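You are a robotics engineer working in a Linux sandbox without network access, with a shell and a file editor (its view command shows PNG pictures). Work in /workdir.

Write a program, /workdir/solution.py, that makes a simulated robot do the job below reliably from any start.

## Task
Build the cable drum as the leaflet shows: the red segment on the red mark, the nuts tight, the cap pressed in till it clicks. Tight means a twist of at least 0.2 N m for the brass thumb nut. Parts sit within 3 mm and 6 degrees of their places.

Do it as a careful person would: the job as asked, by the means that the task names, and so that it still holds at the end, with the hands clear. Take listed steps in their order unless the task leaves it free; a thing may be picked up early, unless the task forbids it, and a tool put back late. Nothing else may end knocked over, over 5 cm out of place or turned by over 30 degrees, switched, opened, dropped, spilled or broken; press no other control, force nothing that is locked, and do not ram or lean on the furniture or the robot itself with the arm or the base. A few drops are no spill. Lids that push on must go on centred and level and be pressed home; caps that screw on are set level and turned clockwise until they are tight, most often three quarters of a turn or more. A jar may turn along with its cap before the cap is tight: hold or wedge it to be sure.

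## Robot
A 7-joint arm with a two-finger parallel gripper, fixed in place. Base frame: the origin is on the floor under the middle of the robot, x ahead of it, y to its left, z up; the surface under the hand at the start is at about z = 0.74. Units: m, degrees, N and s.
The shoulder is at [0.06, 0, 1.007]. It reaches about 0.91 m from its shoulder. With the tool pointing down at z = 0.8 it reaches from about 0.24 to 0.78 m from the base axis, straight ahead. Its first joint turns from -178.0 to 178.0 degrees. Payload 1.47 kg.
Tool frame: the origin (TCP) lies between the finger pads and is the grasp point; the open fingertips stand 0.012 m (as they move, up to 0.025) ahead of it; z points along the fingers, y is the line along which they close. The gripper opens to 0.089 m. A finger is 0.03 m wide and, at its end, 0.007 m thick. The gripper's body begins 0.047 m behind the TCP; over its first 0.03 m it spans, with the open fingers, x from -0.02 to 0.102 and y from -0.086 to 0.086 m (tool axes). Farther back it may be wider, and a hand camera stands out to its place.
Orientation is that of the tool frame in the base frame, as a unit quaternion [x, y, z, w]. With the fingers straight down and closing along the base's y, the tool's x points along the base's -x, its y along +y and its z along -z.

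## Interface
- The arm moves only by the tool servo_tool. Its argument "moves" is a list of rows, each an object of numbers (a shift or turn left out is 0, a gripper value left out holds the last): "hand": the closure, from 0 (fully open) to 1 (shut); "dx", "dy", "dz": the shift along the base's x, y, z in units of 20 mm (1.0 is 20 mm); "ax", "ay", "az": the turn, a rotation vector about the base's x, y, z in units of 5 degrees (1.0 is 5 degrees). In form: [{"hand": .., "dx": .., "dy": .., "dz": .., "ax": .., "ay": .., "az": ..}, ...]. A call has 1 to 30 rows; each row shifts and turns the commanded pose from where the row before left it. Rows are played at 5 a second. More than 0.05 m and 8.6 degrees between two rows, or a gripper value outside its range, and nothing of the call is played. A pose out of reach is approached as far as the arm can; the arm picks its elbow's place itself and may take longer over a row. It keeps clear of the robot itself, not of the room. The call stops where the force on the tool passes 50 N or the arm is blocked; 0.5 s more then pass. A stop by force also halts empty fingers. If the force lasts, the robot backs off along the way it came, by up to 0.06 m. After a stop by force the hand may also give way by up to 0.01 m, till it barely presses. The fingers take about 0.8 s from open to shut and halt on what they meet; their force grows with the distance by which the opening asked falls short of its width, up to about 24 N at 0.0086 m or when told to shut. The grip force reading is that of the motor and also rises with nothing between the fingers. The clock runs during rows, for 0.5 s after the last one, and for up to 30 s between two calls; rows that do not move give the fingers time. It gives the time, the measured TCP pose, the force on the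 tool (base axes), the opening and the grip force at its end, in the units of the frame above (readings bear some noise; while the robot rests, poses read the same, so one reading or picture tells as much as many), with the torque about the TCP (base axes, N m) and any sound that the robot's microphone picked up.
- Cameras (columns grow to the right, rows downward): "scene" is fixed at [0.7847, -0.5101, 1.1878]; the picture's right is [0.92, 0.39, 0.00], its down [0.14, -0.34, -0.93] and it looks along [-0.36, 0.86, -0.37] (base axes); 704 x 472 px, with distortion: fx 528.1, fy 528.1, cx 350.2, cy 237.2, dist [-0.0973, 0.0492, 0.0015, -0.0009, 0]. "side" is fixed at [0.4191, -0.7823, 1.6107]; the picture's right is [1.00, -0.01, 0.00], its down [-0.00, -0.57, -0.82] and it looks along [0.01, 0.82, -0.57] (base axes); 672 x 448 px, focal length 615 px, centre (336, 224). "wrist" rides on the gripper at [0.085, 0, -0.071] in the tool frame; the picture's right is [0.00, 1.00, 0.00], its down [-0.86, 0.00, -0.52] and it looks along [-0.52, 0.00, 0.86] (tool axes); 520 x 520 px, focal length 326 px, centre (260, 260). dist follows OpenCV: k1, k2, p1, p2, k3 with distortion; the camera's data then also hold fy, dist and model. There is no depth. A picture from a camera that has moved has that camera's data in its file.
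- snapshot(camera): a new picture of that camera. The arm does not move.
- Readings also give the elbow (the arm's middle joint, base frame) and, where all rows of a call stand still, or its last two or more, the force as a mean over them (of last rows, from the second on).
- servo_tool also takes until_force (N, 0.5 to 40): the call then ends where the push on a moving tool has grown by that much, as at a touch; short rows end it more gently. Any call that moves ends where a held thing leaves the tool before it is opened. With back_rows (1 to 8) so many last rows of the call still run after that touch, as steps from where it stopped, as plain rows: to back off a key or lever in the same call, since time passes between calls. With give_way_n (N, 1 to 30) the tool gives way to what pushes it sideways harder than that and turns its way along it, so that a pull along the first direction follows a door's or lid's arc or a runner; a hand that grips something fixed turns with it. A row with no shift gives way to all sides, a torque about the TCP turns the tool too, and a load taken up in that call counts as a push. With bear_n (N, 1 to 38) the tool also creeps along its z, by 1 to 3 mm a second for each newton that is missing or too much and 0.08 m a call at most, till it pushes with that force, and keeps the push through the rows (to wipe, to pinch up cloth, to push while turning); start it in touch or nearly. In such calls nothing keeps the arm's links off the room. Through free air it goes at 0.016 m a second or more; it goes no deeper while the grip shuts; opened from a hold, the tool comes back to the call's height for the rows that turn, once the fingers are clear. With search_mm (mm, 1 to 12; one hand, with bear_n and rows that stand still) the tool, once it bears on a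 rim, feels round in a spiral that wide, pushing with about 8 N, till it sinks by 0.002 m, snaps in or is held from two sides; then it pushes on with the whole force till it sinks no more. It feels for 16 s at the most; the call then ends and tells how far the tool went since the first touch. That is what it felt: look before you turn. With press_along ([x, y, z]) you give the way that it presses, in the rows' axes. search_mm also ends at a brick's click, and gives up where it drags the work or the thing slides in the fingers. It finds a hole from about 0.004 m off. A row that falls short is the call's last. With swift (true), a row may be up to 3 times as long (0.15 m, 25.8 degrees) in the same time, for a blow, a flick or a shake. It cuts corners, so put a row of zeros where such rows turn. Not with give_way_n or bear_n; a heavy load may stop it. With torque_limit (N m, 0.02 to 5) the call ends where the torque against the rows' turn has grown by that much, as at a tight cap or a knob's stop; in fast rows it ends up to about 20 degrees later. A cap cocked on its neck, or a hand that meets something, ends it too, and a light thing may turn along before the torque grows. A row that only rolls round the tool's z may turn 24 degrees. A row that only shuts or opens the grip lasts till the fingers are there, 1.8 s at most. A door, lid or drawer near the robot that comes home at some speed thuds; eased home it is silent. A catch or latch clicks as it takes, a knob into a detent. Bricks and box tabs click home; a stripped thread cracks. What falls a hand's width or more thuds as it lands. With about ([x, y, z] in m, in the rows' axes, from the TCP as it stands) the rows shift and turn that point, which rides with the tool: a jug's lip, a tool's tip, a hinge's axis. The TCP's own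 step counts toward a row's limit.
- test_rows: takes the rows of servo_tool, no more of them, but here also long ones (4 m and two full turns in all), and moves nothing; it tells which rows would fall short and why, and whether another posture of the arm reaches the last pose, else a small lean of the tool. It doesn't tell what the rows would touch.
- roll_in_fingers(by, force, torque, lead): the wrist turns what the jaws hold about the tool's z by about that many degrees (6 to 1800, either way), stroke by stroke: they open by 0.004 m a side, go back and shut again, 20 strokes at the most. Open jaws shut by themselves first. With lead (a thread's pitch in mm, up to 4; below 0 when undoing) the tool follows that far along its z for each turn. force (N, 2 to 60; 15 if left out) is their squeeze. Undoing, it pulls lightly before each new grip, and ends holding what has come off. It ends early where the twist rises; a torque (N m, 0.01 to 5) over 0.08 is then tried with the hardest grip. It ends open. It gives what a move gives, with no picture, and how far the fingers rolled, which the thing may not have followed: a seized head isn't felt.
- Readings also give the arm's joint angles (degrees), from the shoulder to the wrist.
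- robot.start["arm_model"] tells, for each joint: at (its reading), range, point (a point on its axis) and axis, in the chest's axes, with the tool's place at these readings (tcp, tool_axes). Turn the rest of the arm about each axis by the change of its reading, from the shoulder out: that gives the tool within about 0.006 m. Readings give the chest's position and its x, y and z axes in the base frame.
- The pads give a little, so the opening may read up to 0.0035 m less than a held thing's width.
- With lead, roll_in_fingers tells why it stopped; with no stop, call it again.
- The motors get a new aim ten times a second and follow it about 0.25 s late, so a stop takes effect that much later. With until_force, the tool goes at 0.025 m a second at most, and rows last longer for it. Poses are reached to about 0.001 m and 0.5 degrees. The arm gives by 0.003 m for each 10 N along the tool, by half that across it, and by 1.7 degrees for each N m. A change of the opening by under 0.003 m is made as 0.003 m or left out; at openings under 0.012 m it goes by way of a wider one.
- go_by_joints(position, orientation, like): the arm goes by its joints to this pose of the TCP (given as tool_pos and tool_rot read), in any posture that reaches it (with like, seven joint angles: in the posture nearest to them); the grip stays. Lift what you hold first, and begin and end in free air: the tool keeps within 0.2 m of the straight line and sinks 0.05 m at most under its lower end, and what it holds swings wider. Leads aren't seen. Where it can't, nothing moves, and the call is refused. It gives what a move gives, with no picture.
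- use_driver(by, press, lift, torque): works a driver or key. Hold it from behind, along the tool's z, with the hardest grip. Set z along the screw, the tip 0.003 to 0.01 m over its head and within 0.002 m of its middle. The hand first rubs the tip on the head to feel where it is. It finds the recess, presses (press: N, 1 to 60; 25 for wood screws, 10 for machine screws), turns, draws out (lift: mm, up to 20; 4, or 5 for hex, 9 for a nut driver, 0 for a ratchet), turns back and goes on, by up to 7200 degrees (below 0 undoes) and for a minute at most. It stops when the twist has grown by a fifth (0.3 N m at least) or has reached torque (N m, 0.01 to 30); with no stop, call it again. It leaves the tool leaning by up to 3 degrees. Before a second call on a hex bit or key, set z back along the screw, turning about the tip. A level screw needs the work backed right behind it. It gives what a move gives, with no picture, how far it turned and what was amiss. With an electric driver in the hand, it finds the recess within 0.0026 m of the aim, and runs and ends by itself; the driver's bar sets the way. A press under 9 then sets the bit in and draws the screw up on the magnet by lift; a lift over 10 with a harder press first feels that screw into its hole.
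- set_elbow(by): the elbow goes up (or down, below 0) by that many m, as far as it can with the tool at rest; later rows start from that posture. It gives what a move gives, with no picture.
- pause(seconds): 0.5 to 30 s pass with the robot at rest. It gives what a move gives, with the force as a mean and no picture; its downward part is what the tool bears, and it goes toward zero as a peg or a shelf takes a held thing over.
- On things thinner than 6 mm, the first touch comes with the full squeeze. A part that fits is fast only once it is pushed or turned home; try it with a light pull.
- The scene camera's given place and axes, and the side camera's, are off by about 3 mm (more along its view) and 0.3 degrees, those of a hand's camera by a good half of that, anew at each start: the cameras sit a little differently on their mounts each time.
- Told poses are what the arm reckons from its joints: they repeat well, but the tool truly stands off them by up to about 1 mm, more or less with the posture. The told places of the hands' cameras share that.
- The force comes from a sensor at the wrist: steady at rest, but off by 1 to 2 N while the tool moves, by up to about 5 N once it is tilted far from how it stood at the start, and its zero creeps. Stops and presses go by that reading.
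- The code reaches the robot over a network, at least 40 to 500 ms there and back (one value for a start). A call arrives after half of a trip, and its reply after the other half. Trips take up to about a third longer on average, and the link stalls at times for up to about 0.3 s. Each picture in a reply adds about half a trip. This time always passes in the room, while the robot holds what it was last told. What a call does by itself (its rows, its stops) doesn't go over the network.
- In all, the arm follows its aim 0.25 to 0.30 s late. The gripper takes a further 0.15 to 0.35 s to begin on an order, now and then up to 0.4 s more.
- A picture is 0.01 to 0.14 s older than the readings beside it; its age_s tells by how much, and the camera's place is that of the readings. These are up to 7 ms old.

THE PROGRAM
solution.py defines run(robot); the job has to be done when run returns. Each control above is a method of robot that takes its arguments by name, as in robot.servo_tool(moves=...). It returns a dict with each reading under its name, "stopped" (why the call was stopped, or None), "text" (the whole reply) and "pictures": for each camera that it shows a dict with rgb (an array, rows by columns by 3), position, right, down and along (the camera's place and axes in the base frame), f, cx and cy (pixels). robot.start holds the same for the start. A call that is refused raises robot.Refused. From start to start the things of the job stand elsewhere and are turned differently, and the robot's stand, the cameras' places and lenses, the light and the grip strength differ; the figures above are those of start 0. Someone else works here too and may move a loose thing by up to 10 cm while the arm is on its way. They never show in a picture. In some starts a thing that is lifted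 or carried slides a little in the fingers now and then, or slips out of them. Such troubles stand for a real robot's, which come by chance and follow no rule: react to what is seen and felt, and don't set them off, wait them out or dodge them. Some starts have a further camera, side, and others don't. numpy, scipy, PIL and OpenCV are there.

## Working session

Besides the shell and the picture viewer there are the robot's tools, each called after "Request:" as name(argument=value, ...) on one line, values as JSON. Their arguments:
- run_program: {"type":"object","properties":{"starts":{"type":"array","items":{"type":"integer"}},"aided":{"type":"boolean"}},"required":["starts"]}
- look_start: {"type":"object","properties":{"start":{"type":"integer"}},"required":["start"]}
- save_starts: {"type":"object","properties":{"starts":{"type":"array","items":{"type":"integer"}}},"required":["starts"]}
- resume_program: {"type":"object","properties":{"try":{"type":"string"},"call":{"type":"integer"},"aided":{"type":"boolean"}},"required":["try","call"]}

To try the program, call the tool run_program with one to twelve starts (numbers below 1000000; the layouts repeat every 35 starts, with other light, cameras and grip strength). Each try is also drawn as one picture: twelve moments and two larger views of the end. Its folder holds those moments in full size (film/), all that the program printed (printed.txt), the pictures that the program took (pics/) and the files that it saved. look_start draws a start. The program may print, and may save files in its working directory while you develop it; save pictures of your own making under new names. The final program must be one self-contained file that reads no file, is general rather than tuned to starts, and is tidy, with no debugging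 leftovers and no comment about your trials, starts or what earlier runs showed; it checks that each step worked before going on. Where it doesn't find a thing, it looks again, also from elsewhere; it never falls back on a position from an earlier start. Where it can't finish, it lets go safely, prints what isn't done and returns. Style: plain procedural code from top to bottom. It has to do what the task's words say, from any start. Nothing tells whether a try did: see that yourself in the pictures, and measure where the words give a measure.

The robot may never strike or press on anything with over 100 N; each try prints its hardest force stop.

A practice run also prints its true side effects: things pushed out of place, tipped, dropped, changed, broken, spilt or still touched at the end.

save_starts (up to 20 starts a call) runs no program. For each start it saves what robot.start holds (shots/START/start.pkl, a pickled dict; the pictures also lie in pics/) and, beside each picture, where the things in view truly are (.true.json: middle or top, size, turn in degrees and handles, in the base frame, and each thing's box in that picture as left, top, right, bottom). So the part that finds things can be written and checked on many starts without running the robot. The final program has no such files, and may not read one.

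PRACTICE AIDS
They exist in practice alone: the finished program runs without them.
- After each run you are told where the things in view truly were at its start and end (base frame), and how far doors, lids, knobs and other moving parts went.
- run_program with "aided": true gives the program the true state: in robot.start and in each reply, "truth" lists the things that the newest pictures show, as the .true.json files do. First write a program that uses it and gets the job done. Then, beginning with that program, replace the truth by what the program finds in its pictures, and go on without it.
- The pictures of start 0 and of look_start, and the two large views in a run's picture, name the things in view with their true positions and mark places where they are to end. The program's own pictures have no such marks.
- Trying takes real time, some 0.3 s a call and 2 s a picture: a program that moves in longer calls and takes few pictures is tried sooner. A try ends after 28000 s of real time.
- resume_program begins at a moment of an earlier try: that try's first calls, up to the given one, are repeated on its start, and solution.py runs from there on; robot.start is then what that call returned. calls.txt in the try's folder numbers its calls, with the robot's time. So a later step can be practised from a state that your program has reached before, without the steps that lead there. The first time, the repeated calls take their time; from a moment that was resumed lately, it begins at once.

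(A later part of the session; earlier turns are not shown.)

View /workdir/runs/031_start112778/film.png

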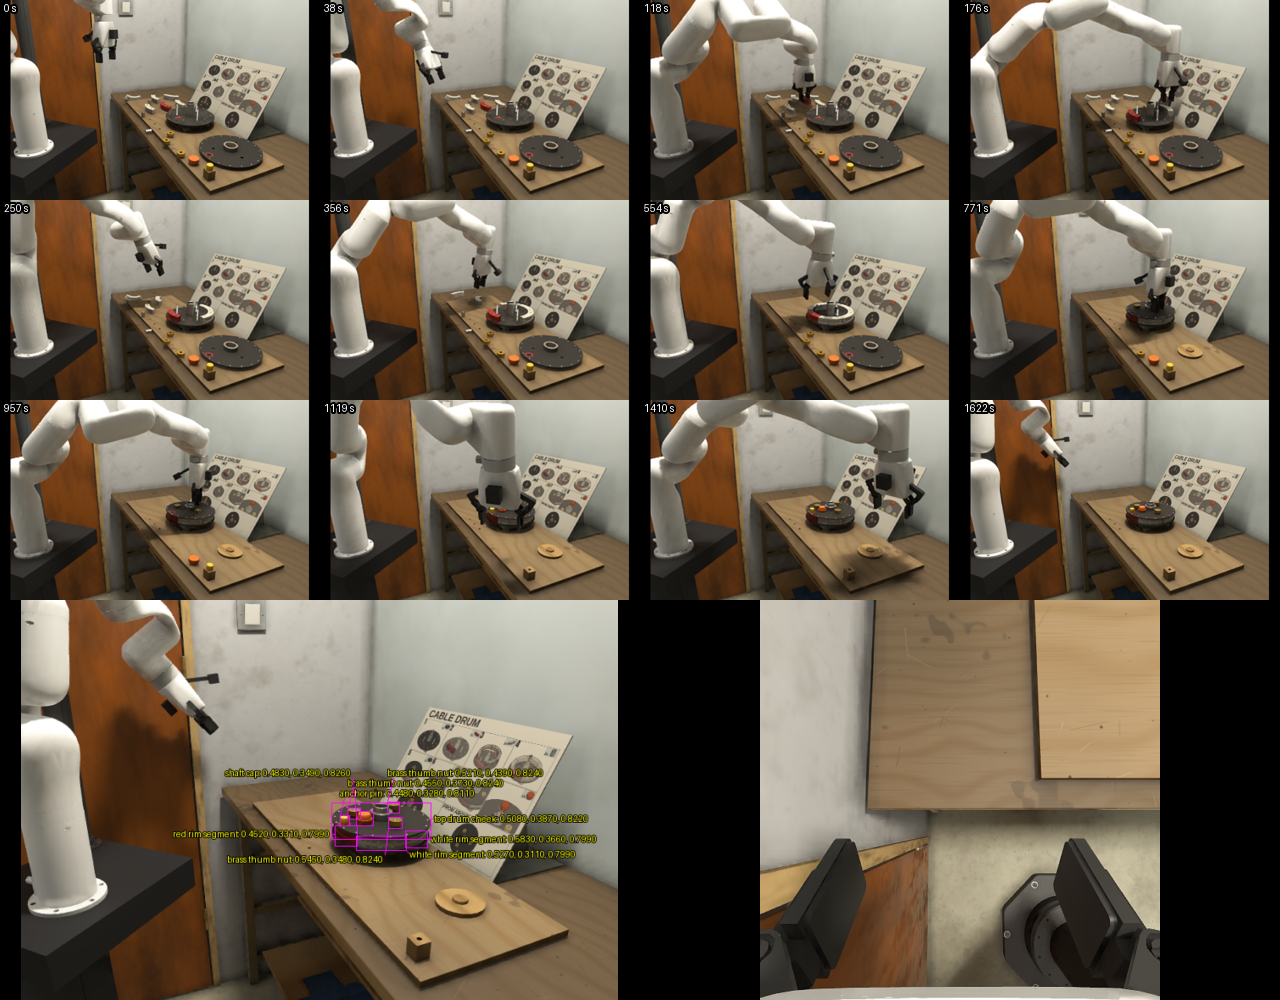

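```bash
cd /workdir && md5sum solution.py final_031.py.txt && ls && ls src dev && wc -l solution.py src/* && cat dev/final.sh dev/build.sh
```

```text
712cb34f531d9eac0c3581cfc43dc31a  solution.py
712cb34f531d9eac0c3581cfc43dc31a  final_031.py.txt
__pycache__
dev
final_025.py.txt
final_031.py.txt
pics
runs
shots
solution.py
src
src_023
src_024
src_025
src_028
src_030
start0
view
dev:
D.pkl
D2.pkl
D3.pkl
b_cap.py
b_nut.py
build.sh
core0.py
data.py
dims.py
dims2.py
dims3.py
f.py
final.sh
fing.py
lib.py
m.py
margins.py
mont.py
overturn.py
r.py
resume.py
sub.py
t_aim.py
t_calib.py
t_edge.py
t_far.py
t_find.py
t_grip.py
t_ik.py
t_last.py
t_layouts.py
t_ray.py
t_regrasp.py
t_rocker.py
t_seats.py
tab.py
taps.py
taps2.py
tri.py
tri2.py
truth.py
unused.py
v.py
x_base.py
x_collect.py
x_fine.py
x_nut.py
x_resume.py

src:
00_head.py
01_debug.py
10_geometry.py
20_kit.py
30_arm.py
40_seeing.py
45_kit_search.py
50_finding.py
60_grasps.py
70_handling.py
80_job.py
  1933 solution.py
    20 src/00_head.py
    32 src/01_debug.py
   191 src/10_geometry.py
   135 src/20_kit.py
   269 src/30_arm.py
   214 src/40_seeing.py
    72 src/45_kit_search.py
   298 src/50_finding.py
   248 src/60_grasps.py
   194 src/70_handling.py
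   320 src/80_job.py
  3926 total
#!/bin/bash
# final.sh: builds solution.py without the debugging lines
cd /workdir; cat $(ls src/*.py | grep -v 01_debug) | grep -v '#D$' > solution.py; python3 -m py_compile solution.py
python3 dev/unused.py solution.py
#!/bin/bash
# build.sh [extra.py]: concatenates src/*.py (and an experiment whose run() overrides) into solution.py
cd /workdir; cat src/*.py $@ > solution.py; python3 -m py_compile solution.py
```

```bash
cd /workdir && sed -n 1,520p solution.py
```

```text
"""Builds the cable drum of the leaflet: rim segments, sleeves, top cheek, nuts, anchor pin and cap.

The hub and every part are found by fitting edge models to pictures of the wrist camera. Each part is gripped
with a hold that also suits its seat, or is first laid down a better way round; it is measured again in the
hand, lowered in by touch, and looked at in its seat. Poses are 4 x 4 matrices, lengths are in metres, and all
that is known so far is kept in one dict, the job (see run at the end).
"""
import functools
import itertools

import cv2
import numpy as np
from numpy.linalg import norm
from scipy import ndimage
from scipy.spatial.transform import Rotation

X, Y, Z = np.eye(3)
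MM = 0.001


# ---------------------------------------------------------------- poses and solids

def turn(vector):
    """Rotation matrix of a rotation vector in radians."""
    return cv2.Rodrigues(np.asarray(vector, float))[0]


def turn_vector(rotation):
    return Rotation.from_matrix(rotation).as_rotvec()


def about(axis, degrees):
    return turn(np.asarray(axis, float) * np.radians(degrees))


def pose(position=(0, 0, 0), rotation=None):
    result = np.eye(4)
    result[:3, 3] = position
    if rotation is not None:
        result[:3, :3] = rotation
    return result


def inverse(frame):
    return pose(-frame[:3, :3].T @ frame[:3, 3], frame[:3, :3].T)


def apply(frame, points):
    return np.asarray(points) @ frame[:3, :3].T + frame[:3, 3]


def shifted(frame, shift):
    return pose(frame[:3, 3] + shift, frame[:3, :3])


def nudged(frame, step):
    """The frame shifted by step[:3] and turned about its own origin by step[3:], both in the parent's axes."""
    return pose(frame[:3, 3] + step[:3], turn(step[3:6]) @ frame[:3, :3])


def difference(goal, frame):
    """The step that nudges frame onto goal."""
    return np.r_[goal[:3, 3] - frame[:3, 3], turn_vector(goal[:3, :3] @ frame[:3, :3].T)]


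def unit(vector):
    return np.asarray(vector, float) / max(norm(vector), 1e-12)


def angle_between(first, second):
    return np.degrees(np.arccos(np.clip(unit(first) @ unit(second), -1, 1)))


def swing(source, target):
    """The shortest rotation that takes one direction to another."""
    axis = np.cross(source, target)
    if norm(axis) < 1e-9:
        axis = np.cross(source, X if abs(source[0]) < 0.9 else Y)
    return about(unit(axis), angle_between(source, target))


def leanings(rings):
    """Rotations that lean the z axis by each (tilt, count) toward that many bearings."""
    return [about(Z, 360 * k / count) @ about(X, tilt) for tilt, count in rings for k in range(count)]


def bearing_of(frame):
    """The compass direction of a frame's x axis, in degrees."""
    return np.degrees(np.arctan2(frame[1, 0], frame[0, 0]))


def polar(radius, degrees, z=0.0):
    return np.array([radius * np.cos(np.radians(degrees)), radius * np.sin(np.radians(degrees)), z])


def disc(radius, low, high, at=(0, 0)):
    return "disc", (radius,), (high - low) / 2, pose((at[0], at[1], (low + high) / 2))


def box(xs, ys, zs, frame=np.eye(4)):
    low, high = np.sort([xs, ys, zs]).T
    half = (high - low) / 2
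    return "box", tuple(half[:2]), half[2], frame @ pose((low + high) / 2)


def arc(inner, outer, half_angle, half_height, at):
    """A ring sector that is symmetric about its y axis."""
    return "arc", (outer, inner, np.radians(half_angle)), half_height, pose(at)


def placed(solids, frame):
    return [(shape, size, height, frame @ own) for shape, size, height, own in solids]


def flat_distance(shape, size, x, y):
    """Signed distance to the cross-section of a solid."""
    if shape == "box":
        dx, dy = abs(x) - size[0], abs(y) - size[1]
        return np.hypot(np.maximum(dx, 0), np.maximum(dy, 0)) + np.minimum(np.maximum(dx, dy), 0)
    radius = np.hypot(x, y)
    if shape == "disc":
        return radius - size[0]
    beyond_end = abs(x) * np.cos(size[2]) - y * np.sin(size[2])
    return np.maximum(np.maximum(radius - size[0], size[1] - radius), beyond_end)


def distance(solid, points):
    """Signed distance from points to a solid."""
    shape, size, height, frame = solid
    local = (points - frame[:3, 3]) @ frame[:3, :3]
    flat, tall = flat_distance(shape, size, local[..., 0], local[..., 1]), abs(local[..., 2]) - height
    return np.hypot(np.maximum(flat, 0), np.maximum(tall, 0)) + np.minimum(np.maximum(flat, tall), 0)


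def hidden(points, eye, solids, grow):
    """Which of the points the solids, grown by a margin, hide from the eye."""
    result = np.zeros(len(points), bool)
    if not len(points):
        return result
    centre = points.mean(0)
    spread, sight = norm(points - centre, axis=1).max(), eye - centre
    for shape, size, height, frame in solids:
        offset = frame[:3, 3] - centre
        aside = offset - sight * min(max(offset @ sight / (sight @ sight), 0), 1)
        if (aside @ aside) ** 0.5 > spread + sum(size[:2]) + height + grow:
            continue
        start = (points - frame[:3, 3]) @ frame[:3, :3]
        ray = (eye - frame[:3, 3]) @ frame[:3, :3] - start + 1e-12
        enter, leave = np.zeros(len(points)), np.ones(len(points))
        for axis, half in enumerate((*size, height)) if shape == "box" else [(2, height)]:
            first, second = (-half - grow - start[:, axis]) / ray[:, axis], (half + grow - start[:, axis]) / ray[:, axis]
            enter, leave = np.maximum(enter, np.minimum(first, second)), np.minimum(leave, np.maximum(first, second))
        if shape != "box":
            square = ray[:, 0] ** 2 + ray[:, 1] ** 2
            middle = -(start[:, 0] * ray[:, 0] + start[:, 1] * ray[:, 1]) / square
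            reach = middle ** 2 - (start[:, 0] ** 2 + start[:, 1] ** 2 - (size[0] + grow) ** 2) / square
            reach = np.sqrt(np.maximum(reach, 0))
            enter, leave = np.maximum(enter, middle - reach), np.minimum(leave, middle + reach)
        hit = leave > enter
        if shape == "arc" and hit.any():
            along = enter[hit, None] + (leave - enter)[hit, None] * np.linspace(0, 1, 14) ** 2
            x, y = start[hit, :1] + along * ray[hit, :1], start[hit, 1:2] + along * ray[hit, 1:2]
            hit[hit] = (flat_distance(shape, size, x, y) < grow).any(1)
        result |= hit
    return result


# ---------------------------------------------------------------- edges of models

def rim(radius, z, at=(0, 0), span=(0, 360), step=0.002):
    """Samples of a circular edge: one row of point and tangent each."""
    count = max(12, int(radius * np.radians(span[1] - span[0]) / step))
    angles = np.radians(span[0] + (span[1] - span[0]) * (np.arange(count) + 0.5) / count)
    cos, sin, one = np.cos(angles), np.sin(angles), np.ones(count)
    return np.c_[at[0] + radius * cos, at[1] + radius * sin, z * one, -sin, cos, 0 * one]


def line(*corners, step=0.002):
    """Samples of the straight edges that join the corners."""
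    rows = []
    for start, end in zip(np.array(corners[:-1], float), np.array(corners[1:], float)):
        count = max(2, int(norm(end - start) / step))
        points = start + (end - start) * ((np.arange(count) + 0.5) / count)[:, None]
        rows.append(np.c_[points, np.tile(unit(end - start), (count, 1))])
    return np.vstack(rows)


def wall(radius, low, high, at=(0, 0), step=0.002):
    """Samples of a cylinder's axis with its radius; the two outlines follow from the eye's place."""
    heights = line((*at[:2], low), (*at[:2], high), step=step)[:, :3]
    return np.c_[heights, np.full(len(heights), radius)]


def model(solids, edges, walls=(), pieces=()):
    """A shape: its solids, its sharp edges, its round walls, and corner points of its coloured convex pieces."""
    return {"solids": solids, "edges": np.vstack(edges), "walls": np.vstack([np.zeros((0, 4)), *walls]), "pieces": pieces}


def outline(shape, frame, eye):
    """Points and tangents, in the model's own axes, of the edges that face the eye."""
    eye = apply(inverse(frame), eye)
    centres, radii = shape["walls"][:, :3], shape["walls"][:, 3:]
    toward = (eye - centres) * [1, 1, 0]
    away = norm(toward, axis=1, keepdims=True) + 1e-9
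    cos = np.minimum(radii / away, 1)
    across = np.cross(toward, Z) / away * np.sqrt(1 - cos ** 2) * radii
    centres = centres + toward / away * cos * radii
    sides = np.vstack([centres + across, centres - across])[np.tile(cos[:, 0] < 0.6, 2)]
    edges = np.vstack([shape["edges"], np.c_[sides, np.tile(Z, (len(sides), 1))]])
    edges = edges[~hidden(edges[:, :3], eye, shape["solids"], -0.0001)]
    return edges[:, :3], edges[:, 3:]


# ---------------------------------------------------------------- the kit
# The kit frame lies on the drum's axis at the top of the parts board; its -y points at the red mark.

TABLE_HEIGHT, TABLE_TOP, TABLE_FRONT = 0.74, -0.013, -0.2
HUB_TOP, PIN_TOP, STUD_TOP, TUBE_TOP = 0.035, 0.049, 0.081, 0.0895
RIM_RADIUS, STUD_RADIUS = 0.083, 0.054
RIM_TOP = HUB_TOP + 0.024
CHEEK_TOP = RIM_TOP + 0.005
RED_SLOT, WHITE_SLOTS, STUD_ANGLES = 270, (90, 30, 150, 330, 210), (120, 0, 240)
STUDS = [polar(STUD_RADIUS, angle) for angle in STUD_ANGLES]
PINS = [polar(RIM_RADIUS, slot + side) for slot in (RED_SLOT, *WHITE_SLOTS) for side in (-18, 18)]
ANCHOR = polar(RIM_RADIUS, RED_SLOT)

HUB = model(
    [disc(0.1, 0, HUB_TOP), disc(0.0159, HUB_TOP, TUBE_TOP)]
    + [disc(0.003, HUB_TOP, PIN_TOP, at) for at in PINS] + [disc(0.004, HUB_TOP, STUD_TOP, at) for at in STUDS],
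    [rim(0.0998, HUB_TOP, step=0.004), rim(0.0159, TUBE_TOP), rim(0.01355, TUBE_TOP),
     line((0, -0.0706, HUB_TOP), (0.0112, -0.045, HUB_TOP), (-0.0112, -0.045, HUB_TOP), (0, -0.0706, HUB_TOP)),
     line(*[(x, y, HUB_TOP) for x, y in ((-0.0122, -0.099), (-0.0122, -0.0948), (0.0122, -0.0948), (0.0122, -0.099))])]
    + [rim(0.0021, PIN_TOP, at) for at in PINS] + [rim(0.0031, STUD_TOP, at) for at in STUDS],
    [wall(0.0159, HUB_TOP, TUBE_TOP - 0.002, step=0.003)]
    + [wall(0.003, HUB_TOP + 0.002, PIN_TOP - 0.003, at) for at in PINS]
    + [wall(0.004, HUB_TOP + 0.002, STUD_TOP - 0.003, at) for at in STUDS])

BOARD = box((-0.38, 0.38), (-0.165, 0.105), (TABLE_TOP - 0.02, 0))
TABLE = box((-0.585, 0.585), (TABLE_FRONT, 0.3), (TABLE_TOP - 0.04, TABLE_TOP))
PEGS = [disc(0.003, 0, 0.008, (x, -0.138)) for x in (-0.1, -0.048, 0.004, 0.065, 0.125, 0.185)]
PIN_BLOCK = box((0.322, 0.348), (-0.151, -0.125), (0, 0.028))
LABEL = box((-0.167, -0.089), (0.078, 0.1), (-0.002, 0))
LEAFLET_PLACE, LEAFLET_SLOPE = pose((0, 0.115, TABLE_TOP)), pose(rotation=about(X, -27))
LEAFLET_CORNERS = [(-0.21, 0, 0), (-0.21, 0, 0.297), (0.21, 0, 0.297), (0.21, 0, 0), (-0.21, 0, 0)]
LEAFLET = model([box((-0.218, 0.218), (0, 0.03), (0, 0.305), LEAFLET_SLOPE), box((-0.224, 0.224), (0, 0.2), (0, 0.004))],
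                [line(*apply(LEAFLET_SLOPE, LEAFLET_CORNERS), step=0.01)])
WALLS = [box((-1, 1), (0.3, 0.5), (-1, 2)), box((-0.8, -0.6), (-1, 1), (-1, 2))]
CHEEK_REST = pose((0.255, 0, 0.013))
CHEEK_STAND = [disc(0.04, 0, 0.008, CHEEK_REST[:2, 3]), disc(0.0125, 0.008, 0.012, CHEEK_REST[:2, 3])]
FURNITURE = [BOARD, TABLE, PIN_BLOCK, *CHEEK_STAND, *PEGS, *WALLS]
ROBOT_FOOT = [box((-0.2, 0.2), (-0.2, 0.2), (0, 0.745)), disc(0.085, 0.7, 1.06, (0.06, 0))]


def segment_model(holes):
    """A rim segment about the middle of its bolt circle, bulging toward +y."""
    centre = np.array([0, -RIM_RADIUS, 0])
    radii, half_angle, faces = (0.072, 0.094), 29.4, (-0.012, 0.012)
    ends = (90 - half_angle, 90 + half_angle)
    edges = [rim(radius, z, centre, ends, 0.003) for radius in radii for z in faces]
    for end in ends:
        corners = [centre + polar(radii[r], end, faces[z]) for r, z in ((0, 0), (0, 1), (1, 1), (1, 0), (0, 0))]
        edges.append(line(*corners, step=0.003))
    edges += [rim(0.0033, z, centre + polar(RIM_RADIUS, 90 + hole), step=0.001) for hole in holes for z in faces]
    cuts = np.array([[centre + polar(radius, angle, z) for radius in radii for z in faces] for angle in np.linspace(*ends, 6)])
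    return model([arc(*radii, half_angle, 0.012, centre)], edges, pieces=np.concatenate([cuts[:-1], cuts[1:]], 1))


def round_model(*profile, bore=0.0):
    """A turned part from its profile of (radius, height) in mm, bottom first, with a bore through it."""
    profile = np.array(profile) * MM
    edges = [rim(*point, step=0.0015) for point in profile]
    edges += [rim(bore * MM, z, step=0.0006) for z in profile[[0, -1], 1] if bore]
    steps = [(lower[0], upper[0], lower[1], upper[1]) for lower, upper in zip(profile, profile[1:]) if upper[1] > lower[1]]
    walls = [wall(radius, low, high, step=0.0015) for radius, other, low, high in steps if radius == other]
    pieces = [np.vstack([rim(radius, low, step=0.003), rim(other, high, step=0.003)])[:, :3]
              for radius, other, low, high in steps if radius > 0.005]
    return model([disc(min(radius, other), low, high) for radius, other, low, high in steps], edges, walls, pieces)


MODELS = {
    "red": segment_model((-18, 0, 18)),
    "white": segment_model((-18, 18)),
    "sleeve": round_model((7.95, -11.9), (7.95, 11.9), bore=4.5),
    "nut": round_model((8, -8), (8, -2.1), (12.75, -2.1), (12.75, 8.1), bore=4),
    "pin": round_model((2.2, -33.3), (3, -32.1), (3, -7.8), (9, -7.8), (9, 6.5), (8, 7.5)),
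    "cap": round_model((11.7, -15), (13.2, -13), (13.2, -5), (16, -5), (16, 3.5), (14.5, 5)),
    "cheek": model(
        [disc(0.1, -0.005, 0), disc(0.0228, 0, 0.015)],
        [rim(0.0997, 0, step=0.004), rim(0.0228, 0.015), rim(0.0167, 0.015)]
        + [rim(radius, 0, ANCHOR) for radius in (0.0037, 0.00935, 0.01295)] + [rim(0.0048, 0, at) for at in STUDS],
        [wall(0.0228, 0, 0.015)]),
}
SEGMENTS, ROUND = ("red", "white"), ("sleeve", "nut", "pin", "cap")
NAMES = {"red": "red rim segment", "white": "white rim segment", "sleeve": "spacer sleeve", "cheek": "top drum cheek",
         "nut": "brass thumb nut", "pin": "anchor pin", "cap": "shaft cap"}
COUNTS = {"red": 1, "white": 5, "sleeve": 3, "cheek": 1, "nut": 3, "pin": 1, "cap": 1}
HUES = {"red": 20, "white": 122, "sleeve": 122, "nut": -88, "pin": -108, "cap": -30, "cheek": 122}


# ---------------------------------------------------------------- the hand

OPEN = 0.0887


def fingertip(opening):
    """How far the fingertips stand ahead of the TCP."""
    return np.sqrt(0.055 ** 2 - (opening / 2 - 0.009) ** 2) - 0.0299


def finger_solids(opening):
    """Pad plate, rib, knuckle and link of both fingers in the tool frame."""
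    tip = fingertip(opening)
    pieces = ((0.015, 0, 0.007, 0, 0.039), (0.006, 0.004, 0.014, 0.0095, 0.04),
              (0.014, 0.003, 0.019, 0.038, 0.07), (0.01, 0.015, 0.034, 0.048, 0.072), (0.01, 0.03, 0.05, 0.06, 0.085))
    return [box((-x, x), (side * (opening / 2 + inner), side * (opening / 2 + outer)), (tip - back, tip - front))
            for x, inner, outer, front, back in pieces for side in (-1, 1)]


HAND_BODY = [box((-0.024, 0.026), (-0.052, 0.052), (-0.08, -0.047)), box((-0.04, 0.04), (-0.052, 0.052), (-0.15, -0.08)),
             box((-0.066, -0.04), (-0.025, 0.025), (-0.135, -0.078)), box((0.07, 0.106), (-0.016, 0.016), (-0.1, -0.058))]


def skin(solid, step):
    """Points spread over the surface of a solid."""
    shape, size, height, frame = solid
    if shape == "box":
        axes = [np.linspace(-half, half, int(2 * half / step) + 2) for half in (*size, height)]
        grid = np.stack(np.meshgrid(*axes), -1).reshape(-1, 3)
        return apply(frame, grid[np.isclose(abs(grid), (*size, height)).any(1)])
    radii, span = (size[:2], 90 + np.degrees(size[2]) * np.array([-1, 1])) if shape == "arc" else (size, (0, 360))
    levels = np.linspace(-height, height, int(2 * height / step) + 2)
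    return apply(frame, np.vstack([rim(radius, z, span=span, step=step)[:, :3] for radius in radii for z in levels]))


def spheres_on(solids, step, room):
    """Points over solids, each with the room it wants around it."""
    points = np.vstack([np.zeros((0, 3))] + [skin(solid, step) for solid in solids])
    return np.c_[points, np.full(len(points), room)]


@functools.lru_cache(64)
def hand_spheres(opening):
    """The hand in the tool frame, as points with the room that they want."""
    fingers = finger_solids(opening)
    return np.vstack([spheres_on(fingers[:4], 0.005, 0.0008), spheres_on(fingers[4:], 0.009, 0.002),
                      spheres_on(HAND_BODY, 0.018, 0.005)])


# ---------------------------------------------------------------- the arm

def arm_sizes(start):
    """The shoulder's place and the (forward, up) extent of upper arm, forearm and wrist with all joints at zero."""
    told, undo, points = start["arm_model"], np.eye(4), []
    for point, axis, reading in zip(told["point"], told["axis"], told["at"]):
        points.append(apply(undo, point))
        undo = undo @ pose(point, about(unit(axis), -reading)) @ pose(-np.array(point))
    links = np.diff([points[0], points[3], points[5], apply(undo, told["tcp"])], axis=0)[:, ::2]
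    return {"shoulder": points[0] + start["chest position"], "links": links}


def solve_arm(job, tools):
    """Elbow-up joint angles for tool poses, the reach left to spare, and spheres around wrist and forearm."""
    upper, fore, hand = job["arm"]["links"]
    long_upper, long_fore = norm(upper), norm(fore)
    position, tool_x, tool_y, tool_z = (np.asarray(tools)[:, None, :3, k] for k in (3, 0, 1, 2))

    def chain(roll):
        offset = tool_x * np.cos(roll)[..., None] - tool_y * np.sin(roll)[..., None]
        wrist = position - hand[1] * tool_z + hand[0] * offset
        x, y, z = np.moveaxis(wrist - job["arm"]["shoulder"], -1, 0)
        span = np.sqrt(x * x + y * y + z * z)
        bend = np.arccos(np.clip((span ** 2 - long_upper ** 2 - long_fore ** 2) / (2 * long_upper * long_fore), -1, 1))
        rise = np.arctan2(np.hypot(x, y), z) - np.arctan2(long_fore * np.sin(bend), long_upper + long_fore * np.cos(bend))
        first, pitch = np.arctan2(y, x), rise + bend - np.arctan2(*fore)
        second = rise - np.arctan2(*upper)
        forearm = np.stack([np.sin(pitch) * np.cos(first), np.sin(pitch) * np.sin(first), np.cos(pitch)], -1)
        side = np.stack([-np.sin(first), np.cos(first), 0 * first], -1)
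        hinge = np.cross(offset, tool_z)
        fifth = np.arctan2((np.cross(side, hinge) * forearm).sum(-1), (side * hinge).sum(-1))
        sixth = np.arctan2((np.cross(hinge, forearm) * tool_z).sum(-1), (forearm * tool_z).sum(-1))
        joints = np.stack([first, second, 0 * first, pitch - second, fifth, sixth, roll + 0 * first], -1)
        return (hinge * forearm).sum(-1), joints, long_upper + long_fore - span, wrist, forearm

    rolls = np.radians(np.arange(-180, 181, 10.0))
    skew, joints = chain(rolls[None])[:2]
    crossing = skew[:, :-1] * skew[:, 1:] <= 0
    best = np.where(crossing, abs(joints[:, :-1, 4]), 9).argmin(1)
    before, after = skew[np.arange(len(best)), best], skew[np.arange(len(best)), best + 1]
    roll = rolls[best] + np.radians(10) * np.clip(before / (before - after + 1e-12), 0, 1)
    _, joints, spare, wrist, forearm = chain(roll[:, None])
    centres = [position - back * tool_z for back in (0.16, 0.2, 0.25)]
    centres += [wrist - back * forearm for back in (0, 0.08, 0.16, 0.24)]
    return np.degrees(joints[:, 0]), spare[:, 0], np.concatenate(centres, 1)


def strain(joints, spare):
    """A cost of arm postures that is infinite where the arm cannot work."""
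    fourth, fifth, sixth, seventh = joints[:, 3], abs(joints[:, 4]), joints[:, 5], abs(joints[:, 6])
    possible = (spare > 0.005) & (fourth < 168) & (fifth < 120) & (sixth > -60) & (sixth < 128) & (seventh < 155)
    cost = (np.maximum(0.03 - spare, 0) * 60 + np.maximum(seventh - 100, 0) / 40 + np.maximum(fifth - 60, 0) / 60
            + np.maximum(fourth - 135, 0) / 10 + np.maximum(20 - sixth, 0) / 60)
    return np.where(possible, cost, np.inf)


def shunning(job, tools):
    """A cost of tool poses that are like those at which something went wrong before."""
    cost = np.zeros(len(tools))
    for other in job["shunned"]:
        near = norm(tools[:, :3, 3] - other[:3, 3], axis=1) < 0.06
        cost += 4 * (near & (tools[:, :3, 2] @ other[:3, 2] > 0.93) & (tools[:, :3, 0] @ other[:3, 0] > 0.8))
    return cost


def obstacles(job, without=None):
    """Every known solid in the base frame but one part."""
    solids = ROBOT_FOOT + placed(FURNITURE + HUB["solids"], job["kit"]) + placed(LEAFLET["solids"], job["leaflet"])
    for part in job["parts"]:
        if part is not without and part is not job["held"]:
            solids += placed(MODELS[part["kind"]]["solids"], part["pose"])
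    return solids


def clearance(tools, spheres, arm, solids):
    """For each tool pose, how much more room than it wants the hand and the arm have, up to 1 cm."""
    tools = np.asarray(tools)
    points = np.concatenate([spheres[:, :3] @ tools[:, :3, :3].transpose(0, 2, 1) + tools[:, None, :3, 3], arm], 1)
    radii = np.tile(np.r_[spheres[:, 3], np.full(arm.shape[1], 0.055)], len(tools))
    owner = np.repeat(np.arange(len(tools)), points.shape[1])
    points = points.reshape(-1, 3)
    low, high = (points - radii[:, None] - 0.01).T.copy(), (points + radii[:, None] + 0.01).T.copy()
    result = np.full(len(tools), 0.01)
    for solid in solids:
        shape, size, height, frame = solid
        extent = abs(frame[:3, :3]) @ [size[0], size[1] if shape == "box" else size[0], height]
        near = np.flatnonzero(low[2] < frame[2, 3] + extent[2])
        for axis in (0, 1):
            near = near[(low[axis, near] < frame[axis, 3] + extent[axis]) & (high[axis, near] > frame[axis, 3] - extent[axis])]
        np.minimum.at(result, owner[near], distance(solid, points[near]) - radii[near])
    return result


def rate_poses(job, tools, spheres, solids):
    """The cost of putting the hand at each of the poses; infinite where it is out of reach or has no room."""
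    tools = np.asarray(tools)
    joints, spare, arm = solve_arm(job, tools)
    cost = strain(joints, spare)
    usable = np.flatnonzero(np.isfinite(cost))
    for first in range(0, len(usable), 100):
        batch = usable[first:first + 100]
        room = clearance(tools[batch], spheres, arm[batch], solids)
        cost[batch] += np.where(room < 0, np.inf, np.maximum(0.003 - room, 0) * 300)
    return cost


# ---------------------------------------------------------------- moving

def command(job, name, **arguments):
    """Calls a control of the robot and keeps its readings; a refused call counts as a stop on the spot."""
    try:
        reply = getattr(job["robot"], name)(**arguments)
    except job["robot"].Refused:
        reply = dict(job["reading"], stopped="refused", heard=None)
    job["reading"] = reply
    job["clicked"] |= any(sound in str(reply.get("heard")) for sound in ("click", "snap"))
    job["slipped"] |= "left the tool" in str(reply.get("stopped"))
    return reply


def tool_pose(job):
    return pose(job["reading"]["tool_pos"], Rotation.from_quat(job["reading"]["tool_rot"]).as_matrix())


def tool_rotation(heading, tilt):
    """Fingers down with the camera toward the heading; a positive tilt raises the camera."""
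    return about(Z, heading) @ about(Y, -tilt) @ about(X, 180)


def roll_between(start, goal):
    """The turn about the tool's z, in degrees, that is left once the tool points the goal's way."""
    left = (swing(start[:3, 2], goal[:3, 2]) @ start[:3, :3]).T @ goal[:3, :3]
    return np.degrees(np.arctan2(left[1, 0], left[0, 0]))


def sweep(start, goal, step, angle_step=6.0, roll=None):
    """Poses along the straight way from start to goal, with a given roll about the tool's z if it matters."""
    roll = roll_between(start, goal) if roll is None else roll
    tilt, shift = turn_vector(swing(start[:3, 2], goal[:3, 2])), goal[:3, 3] - start[:3, 3]
    count = int(max(norm(shift) / step, np.hypot(roll, np.degrees(norm(tilt))) / angle_step)) + 1
    return [pose(start[:3, 3] + share * shift, turn(share * tilt) @ start[:3, :3] @ about(Z, share * roll))
            for share in np.arange(1, count + 1) / count]


def rows_along(start, poses):
    """The rows of servo_tool that lead from a start through the poses."""
    steps = [difference(after, before) for before, after in zip([start, *poses], poses)]
    return [dict(zip(("dx", "dy", "dz", "ax", "ay", "az"), map(float, np.r_[step[:3] / 0.02, np.degrees(step[3:]) / 5])))
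            for step in steps]


def follow(job, poses, rest=1, **options):
    """Plays a list of poses; tells whether the arm got through them unstopped."""
    for first in range(0, len(poses), 26):
        rows = rows_along(tool_pose(job), poses[first:first + 26])
        if command(job, "servo_tool", moves=rows + [{}] * rest, **options)["stopped"]:
            return False
    return True


def glide(job, goal, step=0.02, rest=1, **options):
    """Goes straight to a pose; tells whether the arm got there unstopped."""
    return follow(job, sweep(tool_pose(job), goal, step), rest, **options)


def set_hand(job, opening):
    command(job, "servo_tool", moves=[{"hand": float(np.clip(1 - opening / OPEN, 0, 1))}])


def moving_spheres(job):
    """The hand as it stands with what it carries."""
    load = placed(MODELS[job["held"]["kind"]]["solids"], job["grip"]) if job["held"] else []
```

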